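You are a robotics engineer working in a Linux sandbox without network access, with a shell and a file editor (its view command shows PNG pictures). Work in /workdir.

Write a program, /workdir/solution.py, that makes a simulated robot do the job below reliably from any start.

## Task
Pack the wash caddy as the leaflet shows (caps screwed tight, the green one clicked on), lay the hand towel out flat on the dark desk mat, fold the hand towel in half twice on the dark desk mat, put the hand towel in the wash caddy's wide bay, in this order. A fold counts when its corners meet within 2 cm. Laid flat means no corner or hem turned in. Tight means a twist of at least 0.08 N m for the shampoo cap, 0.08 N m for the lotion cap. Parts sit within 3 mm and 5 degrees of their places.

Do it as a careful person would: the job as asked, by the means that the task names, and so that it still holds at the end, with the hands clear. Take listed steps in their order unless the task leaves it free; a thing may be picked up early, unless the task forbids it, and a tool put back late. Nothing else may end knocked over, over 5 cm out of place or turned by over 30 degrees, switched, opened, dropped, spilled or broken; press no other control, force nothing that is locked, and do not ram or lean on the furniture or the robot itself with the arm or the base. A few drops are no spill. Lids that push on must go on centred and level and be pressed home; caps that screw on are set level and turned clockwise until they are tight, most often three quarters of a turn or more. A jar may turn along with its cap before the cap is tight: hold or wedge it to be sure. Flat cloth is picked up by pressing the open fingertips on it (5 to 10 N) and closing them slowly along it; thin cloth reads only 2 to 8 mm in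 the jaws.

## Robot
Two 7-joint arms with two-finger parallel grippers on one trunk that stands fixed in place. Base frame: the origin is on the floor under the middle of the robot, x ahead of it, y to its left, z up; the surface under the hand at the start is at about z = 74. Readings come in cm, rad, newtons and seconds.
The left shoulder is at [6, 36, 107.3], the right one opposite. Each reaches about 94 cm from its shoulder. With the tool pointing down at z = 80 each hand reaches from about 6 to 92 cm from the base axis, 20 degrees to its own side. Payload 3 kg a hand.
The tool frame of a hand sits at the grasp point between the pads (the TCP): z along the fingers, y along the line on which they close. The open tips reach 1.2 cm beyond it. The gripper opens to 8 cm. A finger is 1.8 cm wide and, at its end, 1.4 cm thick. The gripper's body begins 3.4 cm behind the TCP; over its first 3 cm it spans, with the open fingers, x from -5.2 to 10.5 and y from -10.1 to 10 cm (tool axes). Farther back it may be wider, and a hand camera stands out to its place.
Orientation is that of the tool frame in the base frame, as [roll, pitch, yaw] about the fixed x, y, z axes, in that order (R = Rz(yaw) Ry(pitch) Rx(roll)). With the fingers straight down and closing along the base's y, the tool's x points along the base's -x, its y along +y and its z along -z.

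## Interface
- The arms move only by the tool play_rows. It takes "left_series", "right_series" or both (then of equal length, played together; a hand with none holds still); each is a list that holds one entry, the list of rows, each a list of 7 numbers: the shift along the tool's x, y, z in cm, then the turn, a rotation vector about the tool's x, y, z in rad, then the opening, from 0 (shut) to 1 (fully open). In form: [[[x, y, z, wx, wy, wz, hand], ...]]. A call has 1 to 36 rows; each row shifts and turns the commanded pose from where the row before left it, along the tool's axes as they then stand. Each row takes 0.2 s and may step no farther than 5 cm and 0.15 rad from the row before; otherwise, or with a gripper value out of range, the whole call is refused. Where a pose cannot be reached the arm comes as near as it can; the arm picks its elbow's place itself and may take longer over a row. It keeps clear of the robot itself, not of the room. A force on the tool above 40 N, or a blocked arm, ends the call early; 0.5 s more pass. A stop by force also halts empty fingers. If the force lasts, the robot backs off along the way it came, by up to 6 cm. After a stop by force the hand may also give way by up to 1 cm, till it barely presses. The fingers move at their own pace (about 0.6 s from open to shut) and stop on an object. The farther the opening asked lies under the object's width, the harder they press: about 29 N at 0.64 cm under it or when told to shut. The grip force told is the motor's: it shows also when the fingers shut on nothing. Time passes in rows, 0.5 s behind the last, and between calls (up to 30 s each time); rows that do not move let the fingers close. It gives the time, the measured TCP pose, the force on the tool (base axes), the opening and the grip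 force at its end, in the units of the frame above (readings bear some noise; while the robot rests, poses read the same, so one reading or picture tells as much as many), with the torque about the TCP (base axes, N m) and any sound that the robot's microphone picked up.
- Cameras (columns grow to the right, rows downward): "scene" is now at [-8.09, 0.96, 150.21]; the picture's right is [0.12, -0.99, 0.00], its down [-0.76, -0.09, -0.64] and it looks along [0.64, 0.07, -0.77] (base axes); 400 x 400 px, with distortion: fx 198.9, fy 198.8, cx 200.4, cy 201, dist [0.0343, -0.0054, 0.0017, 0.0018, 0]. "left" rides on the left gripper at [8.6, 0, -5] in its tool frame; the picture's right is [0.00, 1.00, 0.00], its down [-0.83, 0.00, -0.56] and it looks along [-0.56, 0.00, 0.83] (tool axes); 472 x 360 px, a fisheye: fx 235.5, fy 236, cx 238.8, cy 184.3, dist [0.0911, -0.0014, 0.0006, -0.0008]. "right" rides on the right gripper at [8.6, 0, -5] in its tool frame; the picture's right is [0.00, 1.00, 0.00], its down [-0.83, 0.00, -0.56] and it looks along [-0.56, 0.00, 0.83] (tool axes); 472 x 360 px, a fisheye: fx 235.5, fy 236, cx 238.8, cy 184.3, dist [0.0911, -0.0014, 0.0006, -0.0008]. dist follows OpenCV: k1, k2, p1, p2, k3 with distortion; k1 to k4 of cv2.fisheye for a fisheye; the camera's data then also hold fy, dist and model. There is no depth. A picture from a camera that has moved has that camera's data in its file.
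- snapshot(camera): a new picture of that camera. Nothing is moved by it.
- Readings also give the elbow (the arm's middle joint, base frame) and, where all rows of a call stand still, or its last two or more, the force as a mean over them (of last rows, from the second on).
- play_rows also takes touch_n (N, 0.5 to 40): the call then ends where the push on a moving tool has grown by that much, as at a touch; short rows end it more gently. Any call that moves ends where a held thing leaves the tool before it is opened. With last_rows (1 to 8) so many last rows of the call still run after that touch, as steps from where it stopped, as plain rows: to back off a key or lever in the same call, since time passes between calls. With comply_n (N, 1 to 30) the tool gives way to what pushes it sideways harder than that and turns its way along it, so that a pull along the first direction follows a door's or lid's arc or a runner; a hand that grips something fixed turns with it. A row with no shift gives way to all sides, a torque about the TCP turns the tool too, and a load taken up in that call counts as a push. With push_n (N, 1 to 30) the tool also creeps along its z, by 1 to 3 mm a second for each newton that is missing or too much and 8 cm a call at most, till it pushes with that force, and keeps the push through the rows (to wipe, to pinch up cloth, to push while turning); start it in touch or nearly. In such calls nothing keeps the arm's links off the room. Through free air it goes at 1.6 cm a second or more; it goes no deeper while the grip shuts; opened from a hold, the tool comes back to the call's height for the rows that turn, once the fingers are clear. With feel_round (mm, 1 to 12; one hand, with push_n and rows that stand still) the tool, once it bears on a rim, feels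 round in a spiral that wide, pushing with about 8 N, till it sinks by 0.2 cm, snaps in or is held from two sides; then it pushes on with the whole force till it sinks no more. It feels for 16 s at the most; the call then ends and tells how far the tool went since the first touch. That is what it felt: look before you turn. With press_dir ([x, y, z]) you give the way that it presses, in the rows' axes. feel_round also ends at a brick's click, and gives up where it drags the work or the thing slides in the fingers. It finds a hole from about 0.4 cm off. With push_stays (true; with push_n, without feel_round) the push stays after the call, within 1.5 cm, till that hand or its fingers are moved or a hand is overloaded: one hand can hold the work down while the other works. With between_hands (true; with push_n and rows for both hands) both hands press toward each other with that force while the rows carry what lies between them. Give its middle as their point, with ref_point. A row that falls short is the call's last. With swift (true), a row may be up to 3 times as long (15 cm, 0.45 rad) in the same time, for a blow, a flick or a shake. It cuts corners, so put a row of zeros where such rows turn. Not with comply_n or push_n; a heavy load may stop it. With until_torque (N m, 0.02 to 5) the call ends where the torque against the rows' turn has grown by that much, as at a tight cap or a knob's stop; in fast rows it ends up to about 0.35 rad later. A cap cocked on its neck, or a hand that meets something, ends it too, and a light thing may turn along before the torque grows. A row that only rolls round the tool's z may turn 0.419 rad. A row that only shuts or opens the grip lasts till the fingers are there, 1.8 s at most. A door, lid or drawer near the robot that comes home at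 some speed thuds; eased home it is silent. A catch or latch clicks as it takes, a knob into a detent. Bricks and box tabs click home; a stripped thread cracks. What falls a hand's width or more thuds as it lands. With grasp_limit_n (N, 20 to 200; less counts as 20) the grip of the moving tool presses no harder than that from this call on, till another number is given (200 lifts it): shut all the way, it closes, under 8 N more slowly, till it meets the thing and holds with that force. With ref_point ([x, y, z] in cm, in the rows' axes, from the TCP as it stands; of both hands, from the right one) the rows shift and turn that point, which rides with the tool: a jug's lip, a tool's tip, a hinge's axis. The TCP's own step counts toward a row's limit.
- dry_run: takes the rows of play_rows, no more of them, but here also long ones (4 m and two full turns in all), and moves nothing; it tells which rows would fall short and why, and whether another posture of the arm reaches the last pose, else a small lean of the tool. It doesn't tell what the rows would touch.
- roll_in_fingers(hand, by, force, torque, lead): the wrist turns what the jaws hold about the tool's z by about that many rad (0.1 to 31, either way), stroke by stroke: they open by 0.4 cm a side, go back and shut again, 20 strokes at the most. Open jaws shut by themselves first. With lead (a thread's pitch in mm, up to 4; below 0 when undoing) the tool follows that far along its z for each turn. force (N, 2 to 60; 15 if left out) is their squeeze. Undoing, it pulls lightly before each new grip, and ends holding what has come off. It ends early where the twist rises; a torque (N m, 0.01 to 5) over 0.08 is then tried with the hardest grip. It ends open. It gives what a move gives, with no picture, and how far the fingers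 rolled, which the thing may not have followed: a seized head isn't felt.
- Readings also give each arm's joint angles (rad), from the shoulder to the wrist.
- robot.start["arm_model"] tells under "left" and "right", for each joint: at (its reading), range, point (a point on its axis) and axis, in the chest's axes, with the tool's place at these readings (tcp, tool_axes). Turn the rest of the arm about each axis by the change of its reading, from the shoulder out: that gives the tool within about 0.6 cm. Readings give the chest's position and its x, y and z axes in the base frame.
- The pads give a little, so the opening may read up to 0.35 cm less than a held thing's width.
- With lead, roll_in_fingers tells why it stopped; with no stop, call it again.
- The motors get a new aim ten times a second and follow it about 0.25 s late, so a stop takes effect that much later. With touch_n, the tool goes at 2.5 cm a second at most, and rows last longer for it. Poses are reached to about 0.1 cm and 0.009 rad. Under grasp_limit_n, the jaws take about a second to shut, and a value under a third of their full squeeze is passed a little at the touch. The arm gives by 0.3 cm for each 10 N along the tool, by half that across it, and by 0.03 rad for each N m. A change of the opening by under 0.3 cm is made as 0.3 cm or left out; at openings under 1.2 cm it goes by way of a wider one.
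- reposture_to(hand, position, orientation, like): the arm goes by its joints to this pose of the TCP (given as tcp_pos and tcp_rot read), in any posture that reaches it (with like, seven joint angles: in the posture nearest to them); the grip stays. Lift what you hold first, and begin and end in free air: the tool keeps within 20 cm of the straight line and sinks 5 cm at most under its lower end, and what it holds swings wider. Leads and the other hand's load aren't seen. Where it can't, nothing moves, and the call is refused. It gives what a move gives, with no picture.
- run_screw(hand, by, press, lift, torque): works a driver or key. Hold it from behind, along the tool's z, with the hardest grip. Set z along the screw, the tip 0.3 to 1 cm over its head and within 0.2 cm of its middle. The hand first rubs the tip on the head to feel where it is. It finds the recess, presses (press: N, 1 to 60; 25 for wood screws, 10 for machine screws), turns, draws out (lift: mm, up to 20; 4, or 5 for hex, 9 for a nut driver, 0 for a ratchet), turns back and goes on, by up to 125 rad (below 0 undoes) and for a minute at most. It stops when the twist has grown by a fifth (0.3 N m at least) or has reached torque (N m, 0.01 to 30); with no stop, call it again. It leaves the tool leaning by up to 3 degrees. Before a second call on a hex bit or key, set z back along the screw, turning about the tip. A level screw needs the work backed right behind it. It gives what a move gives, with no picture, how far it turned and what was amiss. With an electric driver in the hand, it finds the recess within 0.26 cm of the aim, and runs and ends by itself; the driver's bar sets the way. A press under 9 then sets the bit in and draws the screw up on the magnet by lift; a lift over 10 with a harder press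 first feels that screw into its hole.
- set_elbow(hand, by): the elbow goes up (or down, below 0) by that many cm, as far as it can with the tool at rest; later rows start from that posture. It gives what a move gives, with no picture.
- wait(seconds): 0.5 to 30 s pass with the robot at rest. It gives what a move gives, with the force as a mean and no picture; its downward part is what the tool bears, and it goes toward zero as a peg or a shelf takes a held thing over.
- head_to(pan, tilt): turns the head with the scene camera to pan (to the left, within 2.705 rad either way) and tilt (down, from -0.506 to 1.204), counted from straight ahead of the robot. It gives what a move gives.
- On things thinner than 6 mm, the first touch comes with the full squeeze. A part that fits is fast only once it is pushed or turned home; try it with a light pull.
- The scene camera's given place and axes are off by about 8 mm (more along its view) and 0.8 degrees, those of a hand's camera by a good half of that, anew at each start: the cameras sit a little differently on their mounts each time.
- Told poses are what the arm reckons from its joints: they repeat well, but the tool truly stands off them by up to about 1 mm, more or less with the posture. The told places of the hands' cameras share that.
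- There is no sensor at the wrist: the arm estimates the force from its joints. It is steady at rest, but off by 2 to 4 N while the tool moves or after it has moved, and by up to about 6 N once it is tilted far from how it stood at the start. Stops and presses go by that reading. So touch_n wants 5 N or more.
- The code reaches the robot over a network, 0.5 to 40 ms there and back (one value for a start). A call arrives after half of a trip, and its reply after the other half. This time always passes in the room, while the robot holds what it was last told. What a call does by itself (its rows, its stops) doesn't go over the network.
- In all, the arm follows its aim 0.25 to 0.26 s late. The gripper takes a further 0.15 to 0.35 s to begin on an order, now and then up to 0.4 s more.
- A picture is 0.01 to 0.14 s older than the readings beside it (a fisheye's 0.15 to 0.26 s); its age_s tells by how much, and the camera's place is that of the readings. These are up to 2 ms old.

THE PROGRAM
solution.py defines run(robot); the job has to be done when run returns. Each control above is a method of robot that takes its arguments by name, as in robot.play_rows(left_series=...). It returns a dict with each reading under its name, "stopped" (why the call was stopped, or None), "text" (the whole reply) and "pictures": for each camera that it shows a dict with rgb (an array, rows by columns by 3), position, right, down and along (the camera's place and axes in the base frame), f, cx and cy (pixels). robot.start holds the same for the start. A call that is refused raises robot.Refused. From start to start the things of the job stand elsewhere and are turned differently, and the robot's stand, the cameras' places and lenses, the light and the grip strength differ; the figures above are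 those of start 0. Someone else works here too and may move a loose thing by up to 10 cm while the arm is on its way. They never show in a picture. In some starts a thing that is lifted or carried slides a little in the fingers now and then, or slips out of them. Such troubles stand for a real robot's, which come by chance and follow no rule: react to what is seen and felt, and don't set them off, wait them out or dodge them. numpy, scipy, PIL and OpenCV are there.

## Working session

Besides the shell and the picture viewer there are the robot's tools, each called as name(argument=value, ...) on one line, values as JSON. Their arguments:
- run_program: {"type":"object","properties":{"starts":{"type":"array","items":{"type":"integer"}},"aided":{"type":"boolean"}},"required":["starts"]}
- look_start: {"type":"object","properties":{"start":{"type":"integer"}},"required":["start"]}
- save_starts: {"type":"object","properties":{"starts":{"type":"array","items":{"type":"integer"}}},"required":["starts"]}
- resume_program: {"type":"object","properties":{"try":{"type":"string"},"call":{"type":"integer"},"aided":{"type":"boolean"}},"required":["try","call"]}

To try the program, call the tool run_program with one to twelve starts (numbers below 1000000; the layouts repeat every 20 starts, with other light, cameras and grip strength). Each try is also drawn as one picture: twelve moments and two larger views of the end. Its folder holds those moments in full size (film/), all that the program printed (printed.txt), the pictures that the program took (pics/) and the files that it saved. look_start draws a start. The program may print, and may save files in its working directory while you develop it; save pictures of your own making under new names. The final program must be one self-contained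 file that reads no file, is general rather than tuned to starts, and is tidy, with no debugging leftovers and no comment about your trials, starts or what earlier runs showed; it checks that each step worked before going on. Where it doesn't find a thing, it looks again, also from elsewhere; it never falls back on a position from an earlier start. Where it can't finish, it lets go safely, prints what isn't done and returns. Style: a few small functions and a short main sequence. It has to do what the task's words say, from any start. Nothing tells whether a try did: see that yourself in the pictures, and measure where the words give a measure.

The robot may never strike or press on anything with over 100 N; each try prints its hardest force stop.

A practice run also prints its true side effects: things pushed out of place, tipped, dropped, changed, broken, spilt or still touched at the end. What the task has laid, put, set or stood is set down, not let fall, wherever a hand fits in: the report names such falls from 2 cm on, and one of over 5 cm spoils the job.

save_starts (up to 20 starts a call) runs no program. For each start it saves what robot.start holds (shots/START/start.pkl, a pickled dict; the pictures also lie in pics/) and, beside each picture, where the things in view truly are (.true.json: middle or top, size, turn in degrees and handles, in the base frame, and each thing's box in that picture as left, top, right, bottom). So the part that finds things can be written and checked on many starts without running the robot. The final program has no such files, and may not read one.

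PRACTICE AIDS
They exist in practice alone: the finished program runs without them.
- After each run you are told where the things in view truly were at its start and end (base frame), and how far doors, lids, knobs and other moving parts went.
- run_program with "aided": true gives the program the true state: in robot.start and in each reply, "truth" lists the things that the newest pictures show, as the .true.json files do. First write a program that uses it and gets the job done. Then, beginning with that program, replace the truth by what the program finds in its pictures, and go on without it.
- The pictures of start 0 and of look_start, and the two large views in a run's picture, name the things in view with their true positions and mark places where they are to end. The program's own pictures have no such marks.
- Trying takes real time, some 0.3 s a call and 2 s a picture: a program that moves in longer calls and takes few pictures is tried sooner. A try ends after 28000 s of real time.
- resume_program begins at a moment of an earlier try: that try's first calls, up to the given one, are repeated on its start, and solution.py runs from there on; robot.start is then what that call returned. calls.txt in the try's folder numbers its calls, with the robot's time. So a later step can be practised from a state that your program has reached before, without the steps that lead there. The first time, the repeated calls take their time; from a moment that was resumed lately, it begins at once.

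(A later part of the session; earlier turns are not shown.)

run_program(starts=[0,1,2,3,4,5,6,7,8,9,10,11], aided=true)

```text
start 0: the program crashed; ended at 81 s after 48 calls; force stops 0; side effects: none; picture: runs/046_start0/film.png
truly, at the start (base frame, cm): shampoo bottle middle [45.0, -27.8, 79.4], turned -90.0 degrees; lotion bottle middle [62.0, -27.8, 79.4], turned -90.0 degrees; mist bottle middle [53.5, -27.8, 80.2], turned -90.0 degrees; shampoo cap middle [53.5, -34.5, 75.4], turned -90.0 degrees; lotion cap middle [45.0, -34.5, 75.4], turned -90.0 degrees; mist cap middle [62.0, -34.5, 76.2], turned -90.0 degrees; hand towel middle [54.9, 31.5, 76.6], its own corners [[47.3, 41.1, 74.3], [59.6, 38.6, 74.3], [69.5, 27.6, 74.6], [53.3, 38.6, 76.8]], 23% lying open; dark desk mat top [58.5, 9.0, 74.0], turned -90.0 degrees; wash caddy's wide bay top [53.5, -2.4, 74.6], turned -90.0 degrees; wash caddy middle [53.5, -7.0, 76.3], turned -90.0 degrees; wash caddy leaflet middle [81.2, -4.0, 87.3], turned -86.0 degrees; bottle tray middle [53.5, -31.0, 74.6], turned -90.0 degrees
truly, at the end (base frame, cm): shampoo bottle middle [61.5, -16.9, 79.6], turned -90.0 degrees; lotion bottle middle [53.5, -16.9, 79.6], turned -90.0 degrees; mist bottle middle [45.3, -16.9, 80.4], turned -90.0 degrees; shampoo cap middle [56.2, -28.9, 75.4], turned -89.0 degrees; lotion cap middle [45.0, -34.5, 75.4], turned -90.0 degrees; mist cap middle [62.0, -34.5, 76.2], turned -90.0 degrees; hand towel middle [54.9, 31.5, 76.6], its own corners [[47.3, 41.1, 74.3], [59.6, 38.6, 74.3], [69.5, 27.6, 74.6], [53.3, 38.6, 76.8]], 23% lying open; dark desk mat top [58.5, 9.0, 74.0], turned -90.0 degrees; wash caddy's wide bay top [53.5, -2.5, 74.6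], turned -90.0 degrees; bottle tray middle [53.5, -31.0, 74.6], turned -90.0 degrees; wash caddy middle [53.5, -7.1, 76.3], turned -90.0 degrees; wash caddy leaflet middle [81.2, -4.0, 87.3], turned -86.0 degrees
Traceback (most recent call last):
  File "solution.py", line 919, in run
    drop(hand, kit, _t[0], rng)
    ~~~~^^^^^^^^^^^^^^^^^^^^^^^
  File "solution.py", line 884, in drop
    grasp, _ = grip_part(hand, kit, thing)
               ~~~~~~~~~^^^^^^^^^^^^^^^^^^
  File "solution.py", line 668, in grip_part
    recheck(view, kit, [thing])
    ~~~~~~~^^^^^^^^^^^^^^^^^^^^
  File "solution.py", line 638, in recheck
    raise Trouble(f"{things[-1]} has moved")
<run_path>.Trouble: ('cap', 'pink') has moved

start 1: the program ran to its end; ended at 55 s after 31 calls; force stops 0; side effects: none; picture: runs/046_start1/film.png
truly, at the start (base frame, cm): shampoo bottle middle [50.0, -42.8, 79.4], turned -90.0 degrees; lotion bottle middle [67.0, -42.8, 79.4], turned -90.0 degrees; mist bottle middle [58.5, -42.8, 80.2], turned -90.0 degrees; shampoo cap middle [58.5, -49.5, 75.4], turned -90.0 degrees; lotion cap middle [50.0, -49.5, 75.4], turned -90.0 degrees; mist cap middle [67.0, -49.5, 76.2], turned -90.0 degrees; hand towel middle [59.9, 16.5, 76.6], its own corners [[52.3, 26.1, 74.3], [64.6, 23.6, 74.3], [74.5, 12.6, 74.6], [58.3, 23.6, 76.8]], 23% lying open; dark desk mat top [63.5, -6.0, 74.0], turned -90.0 degrees; wash caddy's wide bay top [58.5, -17.4, 74.6], turned -90.0 degrees; wash caddy middle [58.5, -22.0, 76.3], turned -90.0 degrees; bottle tray middle [58.5, -46.0, 74.6], turned -90.0 degrees; wash caddy leaflet middle [86.7, -20.3, 87.3], turned -92.0 degrees
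truly, at the end (base frame, cm): shampoo bottle middle [66.6, -31.7, 79.6], turned -90.0 degrees; lotion bottle middle [67.0, -42.8, 79.4], turned -90.0 degrees; mist bottle middle [59.5, -41.5, 80.2], turned -93.0 degrees; shampoo cap middle [58.5, -49.5, 75.4], turned -90.0 degrees; lotion cap middle [50.0, -49.5, 75.4], turned -90.0 degrees; mist cap middle [67.0, -49.5, 76.2], turned -90.0 degrees; hand towel middle [59.9, 16.5, 76.6], its own corners [[52.3, 26.1, 74.3], [64.6, 23.6, 74.3], [74.5, 12.6, 74.6], [58.3, 23.6, 76.8]], 23% lying open; dark desk mat top [63.5, -6.0, 74.0], turned -90.0 degrees; wash caddy's wide bay top [58.5, -17.4, 74.6], turned -90.0 degrees; bottle tray middle [58.5, -46.0, 74.6], turned -90.0 degrees; wash caddy middle [58.5, -22.0, 76.3], turned -90.0 degrees; wash caddy leaflet middle [86.7, -20.3, 87.3], turned -92.0 degrees

start 2: the program ran to its end; ended at 566 s after 226 calls; force stops 0; side effects: none; picture: runs/046_start2/film.png
truly, at the start (base frame, cm): shampoo bottle middle [45.0, -32.8, 79.4], turned -90.0 degrees; lotion bottle middle [62.0, -32.8, 79.4], turned -90.0 degrees; mist bottle middle [53.5, -32.8, 80.2], turned -90.0 degrees; shampoo cap middle [53.5, -39.5, 75.4], turned -90.0 degrees; lotion cap middle [45.0, -39.5, 75.4], turned -90.0 degrees; mist cap middle [62.0, -39.5, 76.2], turned -90.0 degrees; hand towel middle [54.9, 26.5, 76.6], its own corners [[47.3, 36.1, 74.3], [59.6, 33.6, 74.3], [69.5, 22.6, 74.6], [53.3, 33.6, 76.8]], 23% lying open; dark desk mat top [58.5, 4.0, 74.0], turned -90.0 degrees; wash caddy's wide bay top [53.5, -7.4, 74.6], turned -90.0 degrees; bottle tray middle [53.5, -36.0, 74.6], turned -90.0 degrees; wash caddy middle [53.5, -12.0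, 76.3], turned -90.0 degrees; wash caddy leaflet middle [82.3, -11.5, 87.3], turned -92.0 degrees
truly, at the end (base frame, cm): shampoo bottle middle [61.8, -21.9, 79.6], turned -90.0 degrees; lotion bottle middle [53.6, -21.9, 79.6], turned -90.0 degrees; mist bottle middle [45.3, -21.8, 80.4], turned -91.0 degrees; shampoo cap middle [53.5, -39.5, 75.4], turned -90.0 degrees; lotion cap middle [45.0, -39.5, 75.4], turned -90.0 degrees; mist cap middle [69.9, -48.6, 75.8], turned 76.0 degrees; hand towel middle [54.9, 26.5, 76.6], its own corners [[47.3, 36.1, 74.3], [59.6, 33.6, 74.3], [69.5, 22.6, 74.6], [53.3, 33.6, 76.8]], 23% lying open; dark desk mat top [58.5, 4.0, 74.0], turned -90.0 degrees; wash caddy's wide bay top [53.5, -7.4, 74.6], turned -90.0 degrees; bottle tray middle [53.5, -36.0, 74.6], turned -90.0 degrees; wash caddy middle [53.5, -12.0, 76.3], turned -90.0 degrees; wash caddy leaflet middle [82.3, -11.5, 87.3], turned -92.0 degrees
trying again: ('cap', 'green') does not sit on its neck
trying again: ('cap', 'green') does not sit on its neck
trying again: ('cap', 'green') does not sit on its neck
trying again: ('cap', 'green') does not sit on its neck

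start 3: the program ran to its end; ended at 135 s after 76 calls; force stops 0; side effects: wash shampoo cap on the floor; picture: runs/046_start3/film.png
truly, at the start (base frame, cm): shampoo bottle middle [45.0, -47.8, 79.4], turned -90.0 degrees; lotion bottle middle [62.0, -47.8, 79.4], turned -90.0 degrees; mist bottle middle [53.5, -47.8, 80.2], turned -90.0 degrees; shampoo cap middle [53.5, -54.5, 75.4], turned -90.0 degrees; lotion cap middle [45.0, -54.5, 75.4], turned -90.0 degrees; mist cap middle [62.0, -54.5, 76.2], turned -90.0 degrees; hand towel middle [54.9, 11.5, 76.6], its own corners [[47.3, 21.1, 74.3], [59.6, 18.6, 74.3], [69.5, 7.6, 74.6], [53.3, 18.6, 76.8]], 23% lying open; dark desk mat top [58.5, -11.0, 74.0], turned -90.0 degrees; wash caddy's wide bay top [53.5, -22.4, 74.6], turned -90.0 degrees; bottle tray middle [53.5, -51.0, 74.6], turned -90.0 degrees; wash caddy middle [53.5, -27.0, 76.3], turned -90.0 degrees; wash caddy leaflet middle [82.9, -26.4, 87.3], turned -93.0 degrees; socket bar switch middle [93.9, 14.8, 82.1], turned to -6.0 degrees (shut -6.0, open 6.0)
truly, at the end (base frame, cm): shampoo bottle middle [61.6, -36.9, 79.6], turned -90.0 degrees; lotion bottle middle [53.4, -36.8, 79.6], turned -90.0 degrees; mist bottle middle [45.2, -36.8, 80.4], turned -89.0 degrees; lotion cap middle [45.0, -54.5, 75.4], turned -90.0 degrees; mist cap middle [62.0, -54.5, 76.2], turned -90.0 degrees; hand towel middle [54.9, 11.5, 76.6], its own corners [[47.3, 21.1, 74.3], [59.6, 18.6, 74.3], [69.5, 7.6, 74.6], [53.3, 18.6, 76.8]], 23% lying open; dark desk mat top [58.5, -11.0, 74.0], turned -90.0 degrees; wash caddy's wide bay top [53.5, -22.4, 74.6], turned -90.0 degrees; wash caddy middle [53.5, -27.0, 76.3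], turned -90.0 degrees; bottle tray middle [53.5, -51.0, 74.6], turned -90.0 degrees; wash caddy leaflet middle [82.9, -26.4, 87.3], turned -93.0 degrees; socket bar switch middle [93.9, 14.8, 82.1], turned to -6.0 degrees (shut -6.0, open 6.0)
truly, parts that move: socket bar switch turns from -6 (shut) to 6 (open) degrees: -6 at the start, -6 to -6 on the way, -6 at the end
give up cannot find [('cap', 'pink')]

start 4: the program ran to its end; ended at 462 s after 195 calls; force stops 0; side effects: none; picture: runs/046_start4/film.png
truly, at the start (base frame, cm): shampoo bottle middle [40.0, -37.8, 79.4], turned -90.0 degrees; lotion bottle middle [57.0, -37.8, 79.4], turned -90.0 degrees; mist bottle middle [48.5, -37.8, 80.2], turned -90.0 degrees; shampoo cap middle [48.5, -44.5, 75.4], turned -90.0 degrees; lotion cap middle [40.0, -44.5, 75.4], turned -90.0 degrees; mist cap middle [57.0, -44.5, 76.2], turned -90.0 degrees; hand towel middle [49.9, 21.5, 76.6], its own corners [[42.3, 31.1, 74.3], [54.6, 28.6, 74.3], [64.5, 17.6, 74.6], [48.3, 28.6, 76.8]], 23% lying open; dark desk mat top [53.5, -1.0, 74.0], turned -90.0 degrees; wash caddy's wide bay top [48.5, -12.4, 74.6], turned -90.0 degrees; wash caddy middle [48.5, -17.0, 76.3], turned -90.0 degrees; bottle tray middle [48.5, -41.0, 74.6], turned -90.0 degrees; socket bar switch middle [88.9, 24.8, 82.1], turned to -6.0 degrees (shut -6.0, open 6.0); wash caddy leaflet middle [78.2, -13.7, 87.3], turned -99.0 degrees
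truly, at the end (base frame, cm): shampoo bottle middle [56.7, -26.9, 79.6], turned -90.0 degrees; lotion bottle middle [48.6, -26.9, 79.6], turned -90.0 degrees; mist bottle middle [40.4, -26.9, 80.4], turned -90.0 degrees; shampoo cap middle [48.5, -44.5, 75.4], turned -90.0 degrees; lotion cap middle [49.9, -12.7, 75.6], turned 147.0 degrees; mist cap middle [57.0, -44.5, 76.2], turned -90.0 degrees; hand towel middle [49.9, 21.5, 76.6], its own corners [[42.3, 31.1, 74.3], [54.6, 28.6, 74.3], [64.5, 17.6, 74.6], [48.3, 28.6, 76.8]], 23% lying open; dark desk mat top [53.5, -1.0, 74.0], turned -90.0 degrees; wash caddy's wide bay top [48.5, -12.4, 74.6], turned -90.0 degrees; wash caddy middle [48.5, -17.0, 76.3], turned -90.0 degrees; bottle tray middle [48.5, -41.0, 74.6], turned -90.0 degrees; wash caddy leaflet middle [78.2, -13.7, 87.3], turned -99.0 degrees
truly, parts that move: socket bar switch turns from -6 (shut) to 6 (open) degrees: -6 at the start, -6 to -6 on the way, -6 at the end
trying again: ('cap', 'blue') does not sit on its neck
trying again: ('cap', 'blue') does not sit on its neck
trying again: ('cap', 'blue') does not sit on its neck

start 5: the program ran to its end; ended at 152 s after 90 calls; force stops 0; side effects: none; picture: runs/046_start5/film.png
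truly, at the start (base frame, cm): shampoo bottle middle [45.0, -32.8, 79.4], turned -90.0 degrees; lotion bottle middle [62.0, -32.8, 79.4], turned -90.0 degrees; mist bottle middle [53.5, -32.8, 80.2], turned -90.0 degrees; shampoo cap middle [53.5, -39.5, 75.4], turned -90.0 degrees; lotion cap middle [45.0, -39.5, 75.4], turned -90.0 degrees; mist cap middle [62.0, -39.5, 76.2], turned -90.0 degrees; hand towel middle [54.9, 26.5, 76.6], its own corners [[47.3, 36.1, 74.3], [59.6, 33.6, 74.3], [69.5, 22.6, 74.6], [53.3, 33.6, 76.8]], 23% lying open; dark desk mat top [58.5, 4.0, 74.0], turned -90.0 degrees; wash caddy's wide bay top [53.5, -7.4, 74.6], turned -90.0 degrees; wash caddy middle [53.5, -12.0, 76.3], turned -90.0 degrees; wash caddy leaflet middle [81.5, -9.9, 87.3], turned -86.0 degrees; bottle tray middle [53.5, -36.0, 74.6], turned -90.0 degrees
truly, at the end (base frame, cm): shampoo bottle middle [61.6, -21.8, 79.6], turned -90.0 degrees; lotion bottle middle [53.6, -21.9, 79.6], turned -90.0 degrees; mist bottle middle [45.4, -21.8, 80.4], turned -91.0 degrees; shampoo cap middle [53.5, -39.5, 75.4], turned -90.0 degrees; lotion cap middle [45.0, -39.5, 75.4], turned -90.0 degrees; mist cap middle [45.4, -21.8, 84.9], turned 141.0 degrees; hand towel middle [54.9, 26.5, 76.6], its own corners [[47.3, 36.1, 74.3], [59.6, 33.6, 74.3], [69.5, 22.6, 74.6], [53.3, 33.6, 76.8]], 23% lying open; dark desk mat top [58.5, 4.0, 74.0], turned -90.0 degrees; wash caddy's wide bay top [53.5, -7.4, 74.6], turned -90.0 degrees; bottle tray middle [53.5, -36.0, 74.6], turned -90.0 degrees; wash caddy middle [53.5, -12.0, 76.3], turned -90.0 degrees; wash caddy leaflet middle [81.5, -9.9, 87.3], turned -86.0 degrees

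start 6: the program ran to its end; ended at 318 s after 138 calls; force stops 0; side effects: none; picture: runs/046_start6/film.png
truly, at the start (base frame, cm): shampoo bottle middle [35.0, -47.8, 79.4], turned -90.0 degrees; lotion bottle middle [52.0, -47.8, 79.4], turned -90.0 degrees; mist bottle middle [43.5, -47.8, 80.2], turned -90.0 degrees; shampoo cap middle [43.5, -54.5, 75.4], turned -90.0 degrees; lotion cap middle [35.0, -54.5, 75.4], turned -90.0 degrees; mist cap middle [52.0, -54.5, 76.2], turned -90.0 degrees; hand towel middle [44.9, 11.5, 76.6], its own corners [[37.3, 21.1, 74.3], [49.6, 18.6, 74.3], [59.5, 7.6, 74.6], [43.3, 18.6, 76.8]], 23% lying open; dark desk mat top [48.5, -11.0, 74.0], turned -90.0 degrees; wash caddy's wide bay top [43.5, -22.4, 74.6], turned -90.0 degrees; wash caddy middle [43.5, -27.0, 76.3], turned -90.0 degrees; socket bar switch middle [83.9, 14.8, 82.1], turned to -6.0 degrees (shut -6.0, open 6.0); wash caddy leaflet middle [71.5, -25.4, 87.3], turned -92.0 degrees; bottle tray middle [43.5, -51.0, 74.6], turned -90.0 degrees
truly, at the end (base frame, cm): shampoo bottle middle [51.7, -37.0, 79.6], turned -92.0 degrees; lotion bottle middle [43.4, -36.9, 79.6], turned -90.0 degrees; mist bottle middle [35.2, -36.9, 80.4], turned -90.0 degrees; shampoo cap middle [51.7, -37.0, 84.0], turned 71.0 degrees; lotion cap middle [35.7, -53.9, 75.4], turned -89.0 degrees; mist cap middle [52.6, -54.1, 76.2], turned -74.0 degrees; hand towel middle [44.9, 11.5, 76.6], its own corners [[37.3, 21.1, 74.3], [49.6, 18.6, 74.3], [59.5, 7.6, 74.6], [43.3, 18.6, 76.8]], 23% lying open; dark desk mat top [48.5, -11.0, 74.0], turned -90.0 degrees; wash caddy's wide bay top [43.6, -22.6, 74.6], turned -91.0 degrees;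 bottle tray middle [44.2, -50.3, 74.6], turned -89.0 degrees; wash caddy middle [43.6, -27.2, 76.3], turned -91.0 degrees; wash caddy leaflet middle [71.5, -25.4, 87.3], turned -92.0 degrees
truly, parts that move: socket bar switch turns from -6 (shut) to 6 (open) degrees: -6 at the start, -6 to -6 on the way, -6 at the end

start 7: the program ran to its end; ended at 320 s after 140 calls; force stops 0; side effects: none; picture: runs/046_start7/film.png
truly, at the start (base frame, cm): shampoo bottle middle [40.0, -47.8, 79.4], turned -90.0 degrees; lotion bottle middle [57.0, -47.8, 79.4], turned -90.0 degrees; mist bottle middle [48.5, -47.8, 80.2], turned -90.0 degrees; shampoo cap middle [48.5, -54.5, 75.4], turned -90.0 degrees; lotion cap middle [40.0, -54.5, 75.4], turned -90.0 degrees; mist cap middle [57.0, -54.5, 76.2], turned -90.0 degrees; hand towel middle [49.9, 11.5, 76.6], its own corners [[42.3, 21.1, 74.3], [54.6, 18.6, 74.3], [64.5, 7.6, 74.6], [48.3, 18.6, 76.8]], 23% lying open; dark desk mat top [53.5, -11.0, 74.0], turned -90.0 degrees; wash caddy's wide bay top [48.5, -22.4, 74.6], turned -90.0 degrees; wash caddy middle [48.5, -27.0, 76.3], turned -90.0 degrees; socket bar switch middle [88.9, 14.8, 82.1], turned to -6.0 degrees (shut -6.0, open 6.0); bottle tray middle [48.5, -51.0, 74.6], turned -90.0 degrees; wash caddy leaflet middle [75.5, -28.0, 87.3], turned -90.0 degrees
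truly, at the end (base frame, cm): shampoo bottle middle [56.6, -36.8, 79.6], turned -90.0 degrees; lotion bottle middle [48.4, -36.8, 79.6], turned -92.0 degrees; mist bottle middle [40.3, -36.8, 80.4], turned -90.0 degrees; shampoo cap middle [48.5, -54.5, 75.4], turned -90.0 degrees; lotion cap middle [48.4, -36.8, 84.0], turned 146.0 degrees; mist cap middle [57.0, -54.5, 76.2], turned -90.0 degrees; hand towel middle [49.9, 11.5, 76.6], its own corners [[42.3, 21.1, 74.3], [54.6, 18.6, 74.3], [64.5, 7.6, 74.6], [48.3, 18.6, 76.8]], 23% lying open; dark desk mat top [53.5, -11.0, 74.0], turned -90.0 degrees; wash caddy's wide bay top [48.5, -22.4, 74.6], turned -90.0 degrees; bottle tray middle [48.5, -51.0, 74.6], turned -90.0 degrees; wash caddy middle [48.5, -27.0, 76.3], turned -90.0 degrees; wash caddy leaflet middle [75.5, -28.0, 87.3], turned -90.0 degrees
truly, parts that move: socket bar switch turns from -6 (shut) to 6 (open) degrees: -6 at the start, -6 to -6 on the way, -6 at the end

start 8: the program ran to its end; ended at 112 s after 70 calls; force stops 0; side effects: none; picture: runs/046_start8/film.png
truly, at the start (base frame, cm): shampoo bottle middle [45.0, -37.8, 79.4], turned -90.0 degrees; lotion bottle middle [62.0, -37.8, 79.4], turned -90.0 degrees; mist bottle middle [53.5, -37.8, 80.2], turned -90.0 degrees; shampoo cap middle [53.5, -44.5, 75.4], turned -90.0 degrees; lotion cap middle [45.0, -44.5, 75.4], turned -90.0 degrees; mist cap middle [62.0, -44.5, 76.2], turned -90.0 degrees; hand towel middle [54.9, 21.5, 76.6], its own corners [[47.3, 31.1, 74.3], [59.6, 28.6, 74.3], [69.5, 17.6, 74.6], [53.3, 28.6, 76.8]], 23% lying open; dark desk mat top [58.5, -1.0, 74.0], turned -90.0 degrees; wash caddy's wide bay top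 [53.5, -12.4, 74.6], turned -90.0 degrees; wash caddy middle [53.5, -17.0, 76.3], turned -90.0 degrees; bottle tray middle [53.5, -41.0, 74.6], turned -90.0 degrees; wash caddy leaflet middle [80.3, -16.0, 87.3], turned -88.0 degrees; socket bar switch middle [93.9, 24.8, 82.1], turned to -6.0 degrees (shut -6.0, open 6.0)
truly, at the end (base frame, cm): shampoo bottle middle [61.6, -26.8, 79.6], turned -90.0 degrees; lotion bottle middle [53.6, -26.7, 79.6], turned -90.0 degrees; mist bottle middle [45.4, -26.8, 80.4], turned -90.0 degrees; shampoo cap middle [52.7, -44.2, 75.4], turned -79.0 degrees; lotion cap middle [45.0, -44.5, 75.4], turned -90.0 degrees; mist cap middle [55.3, -46.5, 76.4], turned -32.0 degrees; hand towel middle [54.9, 21.5, 76.6], its own corners [[47.3, 31.1, 74.3], [59.6, 28.6, 74.3], [69.5, 17.6, 74.6], [53.3, 28.6, 76.8]], 23% lying open; dark desk mat top [58.5, -1.0, 74.0], turned -90.0 degrees; wash caddy's wide bay top [53.5, -12.4, 74.6], turned -90.0 degrees; wash caddy middle [53.5, -17.0, 76.3], turned -90.0 degrees; wash caddy leaflet middle [80.3, -16.0, 87.3], turned -88.0 degrees; bottle tray middle [53.5, -41.0, 74.6], turned -90.0 degrees; socket bar switch middle [93.9, 24.8, 82.1], turned to -6.0 degrees (shut -6.0, open 6.0)
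truly, parts that move: socket bar switch turns from -6 (shut) to 6 (open) degrees: -6 at the start, -6 to -6 on the way, -6 at the end

start 9: the program ran to its end; ended at 114 s after 70 calls; force stops 0; side effects: none; picture: runs/046_start9/film.png
truly, at the start (base frame, cm): shampoo bottle middle [35.0, -32.8, 79.4], turned -90.0 degrees; lotion bottle middle [52.0, -32.8, 79.4], turned -90.0 degrees; mist bottle middle [43.5, -32.8, 80.2], turned -90.0 degrees; shampoo cap middle [43.5, -39.5, 75.4], turned -90.0 degrees; lotion cap middle [35.0, -39.5, 75.4], turned -90.0 degrees; mist cap middle [52.0, -39.5, 76.2], turned -90.0 degrees; hand towel middle [44.9, 26.5, 76.6], its own corners [[37.3, 36.1, 74.3], [49.6, 33.6, 74.3], [59.5, 22.6, 74.6], [43.3, 33.6, 76.8]], 23% lying open; dark desk mat top [48.5, 4.0, 74.0], turned -90.0 degrees; wash caddy's wide bay top [43.5, -7.4, 74.6], turned -90.0 degrees; wash caddy leaflet middle [70.5, -13.0, 87.3], turned -90.0 degrees; socket bar switch middle [83.9, 29.8, 82.1], turned to -6.0 degrees (shut -6.0, open 6.0); bottle tray middle [43.5, -36.0, 74.6], turned -90.0 degrees; wash caddy middle [43.5, -12.0, 76.3], turned -90.0 degrees
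truly, at the end (base frame, cm): shampoo bottle middle [51.7, -21.9, 79.6], turned -90.0 degrees; lotion bottle middle [43.5, -21.9, 79.6], turned -90.0 degrees; mist bottle middle [35.2, -21.8, 80.4], turned -90.0 degrees; shampoo cap middle [55.4, -31.2, 75.9], turned 0.0 degrees; lotion cap middle [35.0, -39.5, 75.4], turned -90.0 degrees; mist cap middle [52.0, -39.5, 76.2], turned -90.0 degrees; hand towel middle [44.9, 26.5, 76.6], its own corners [[37.3, 36.1, 74.3], [49.6, 33.6, 74.3], [59.5, 22.6, 74.6], [43.3, 33.6, 76.8]], 23% lying open; dark desk mat top [48.5, 4.0, 74.0], turned -90.0 degrees; wash caddy's wide bay top [43.5, -7.4, 74.6], turned -90.0 degrees; bottle tray middle [43.5, -36.0, 74.6], turned -90.0 degrees; wash caddy middle [43.5, -12.0, 76.3], turned -90.0 degrees; wash caddy leaflet middle [70.5, -13.0, 87.3], turned -90.0 degrees; socket bar switch middle [83.9, 29.8, 82.1], turned to -6.0 degrees (shut -6.0, open 6.0)
truly, parts that move: socket bar switch turns from -6 (shut) to 6 (open) degrees: -6 at the start, -6 to -6 on the way, -6 at the end

start 10: the program ran to its end; ended at 393 s after 176 calls; force stops 0; side effects: none; picture: runs/046_start10/film.png
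truly, at the start (base frame, cm): shampoo bottle middle [45.0, -37.8, 79.4], turned -90.0 degrees; lotion bottle middle [62.0, -37.8, 79.4], turned -90.0 degrees; mist bottle middle [53.5, -37.8, 80.2], turned -90.0 degrees; shampoo cap middle [53.5, -44.5, 75.4], turned -90.0 degrees; lotion cap middle [45.0, -44.5, 75.4], turned -90.0 degrees; mist cap middle [62.0, -44.5, 76.2], turned -90.0 degrees; hand towel middle [54.9, 21.5, 76.6], its own corners [[47.3, 31.1, 74.3], [59.6, 28.6, 74.3], [69.5, 17.6, 74.6], [53.3, 28.6, 76.8]], 23% lying open; dark desk mat top [58.5, -1.0, 74.0], turned -90.0 degrees; wash caddy's wide bay top [53.5, -12.4, 74.6], turned -90.0 degrees; wash caddy middle [53.5, -17.0, 76.3], turned -90.0 degrees; bottle tray middle [53.5, -41.0, 74.6], turned -90.0 degrees; wash caddy leaflet middle [82.9, -13.6, 87.3], turned -82.0 degrees
truly, at the end (base frame, cm): shampoo bottle middle [61.7, -26.9, 79.6], turned -90.0 degrees; lotion bottle middle [53.5, -26.8, 79.6], turned -90.0 degrees; mist bottle middle [45.4, -26.9, 80.4], turned -90.0 degrees; shampoo cap middle [53.8, -44.6, 75.4], turned -90.0 degrees; lotion cap middle [56.1, -13.6, 75.6], turned 128.0 degrees; mist cap middle [62.3, -44.6, 76.2], turned -90.0 degrees; hand towel middle [54.9, 21.5, 76.6], its own corners [[47.3, 31.1, 74.3], [59.6, 28.6, 74.3], [69.5, 17.6, 74.6], [53.3, 28.6, 76.8]], 23% lying open; dark desk mat top [58.5, -1.0, 74.0], turned -90.0 degrees; wash caddy's wide bay top [53.5, -12.4, 74.6], turned -90.0 degrees; bottle tray middle [53.9, -41.1, 74.6], turned -90.0 degrees; wash caddy middle [53.5, -17.0, 76.3], turned -90.0 degrees; wash caddy leaflet middle [82.9, -13.6, 87.3], turned -82.0 degrees
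trying again: the grip missed ('cap', 'blue')
trying again: ('cap', 'blue') does not sit on its neck
trying again: ('cap', 'blue') does not sit on its neck

start 11: the program ran to its end; ended at 492 s after 205 calls; force stops 0; side effects: none; picture: runs/046_start11/film.png
truly, at the start (base frame, cm): shampoo bottle middle [40.0, -37.8, 79.4], turned -90.0 degrees; lotion bottle middle [57.0, -37.8, 79.4], turned -90.0 degrees; mist bottle middle [48.5, -37.8, 80.2], turned -90.0 degrees; shampoo cap middle [48.5, -44.5, 75.4], turned -90.0 degrees; lotion cap middle [40.0, -44.5, 75.4], turned -90.0 degrees; mist cap middle [57.0, -44.5, 76.2], turned -90.0 degrees; hand towel middle [49.9, 21.5, 76.6], its own corners [[42.3, 31.1, 74.3], [54.6, 28.6, 74.3], [64.5, 17.6, 74.6], [48.3, 28.6, 76.8]], 23% lying open; dark desk mat top [53.5, -1.0, 74.0], turned -90.0 degrees; wash caddy's wide bay top [48.5, -12.4, 74.6], turned -90.0 degrees; wash caddy middle [48.5, -17.0, 76.3], turned -90.0 degrees; bottle tray middle [48.5, -41.0, 74.6], turned -90.0 degrees; wash caddy leaflet middle [77.7, -14.3, 87.3], turned -93.0 degrees; socket bar switch middle [88.9, 24.8, 82.1], turned to -6.0 degrees (shut -6.0, open 6.0)
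truly, at the end (base frame, cm): shampoo bottle middle [56.7, -26.9, 79.6], turned -90.0 degrees; lotion bottle middle [48.5, -26.9, 79.6], turned -90.0 degrees; mist bottle middle [40.3, -26.8, 80.4], turned -92.0 degrees; shampoo cap middle [48.5, -44.5, 75.4], turned -90.0 degrees; lotion cap middle [40.0, -44.5, 75.4], turned -90.0 degrees; mist cap middle [50.2, -12.8, 76.4], turned -42.0 degrees; hand towel middle [49.9, 21.5, 76.6], its own corners [[42.3, 31.1, 74.3], [54.6, 28.6, 74.3], [64.5, 17.6, 74.6], [48.3, 28.6, 76.8]], 23% lying open; dark desk mat top [53.5, -1.0, 74.0], turned -90.0 degrees; wash caddy's wide bay top [48.5, -12.4, 74.6], turned -90.0 degrees; wash caddy middle [48.5, -17.0, 76.3], turned -90.0 degrees; bottle tray middle [48.5, -41.0, 74.6], turned -90.0 degrees; wash caddy leaflet middle [77.7, -14.3, 87.3], turned -93.0 degrees
truly, parts that move: socket bar switch turns from -6 (shut) to 6 (open) degrees: -6 at the start, -6 to -6 on the way, -6 at the end
trying again: ('cap', 'green') does not sit on its neck
trying again: ('cap', 'green') does not sit on its neck
trying again: ('cap', 'green') does not sit on its neck
```

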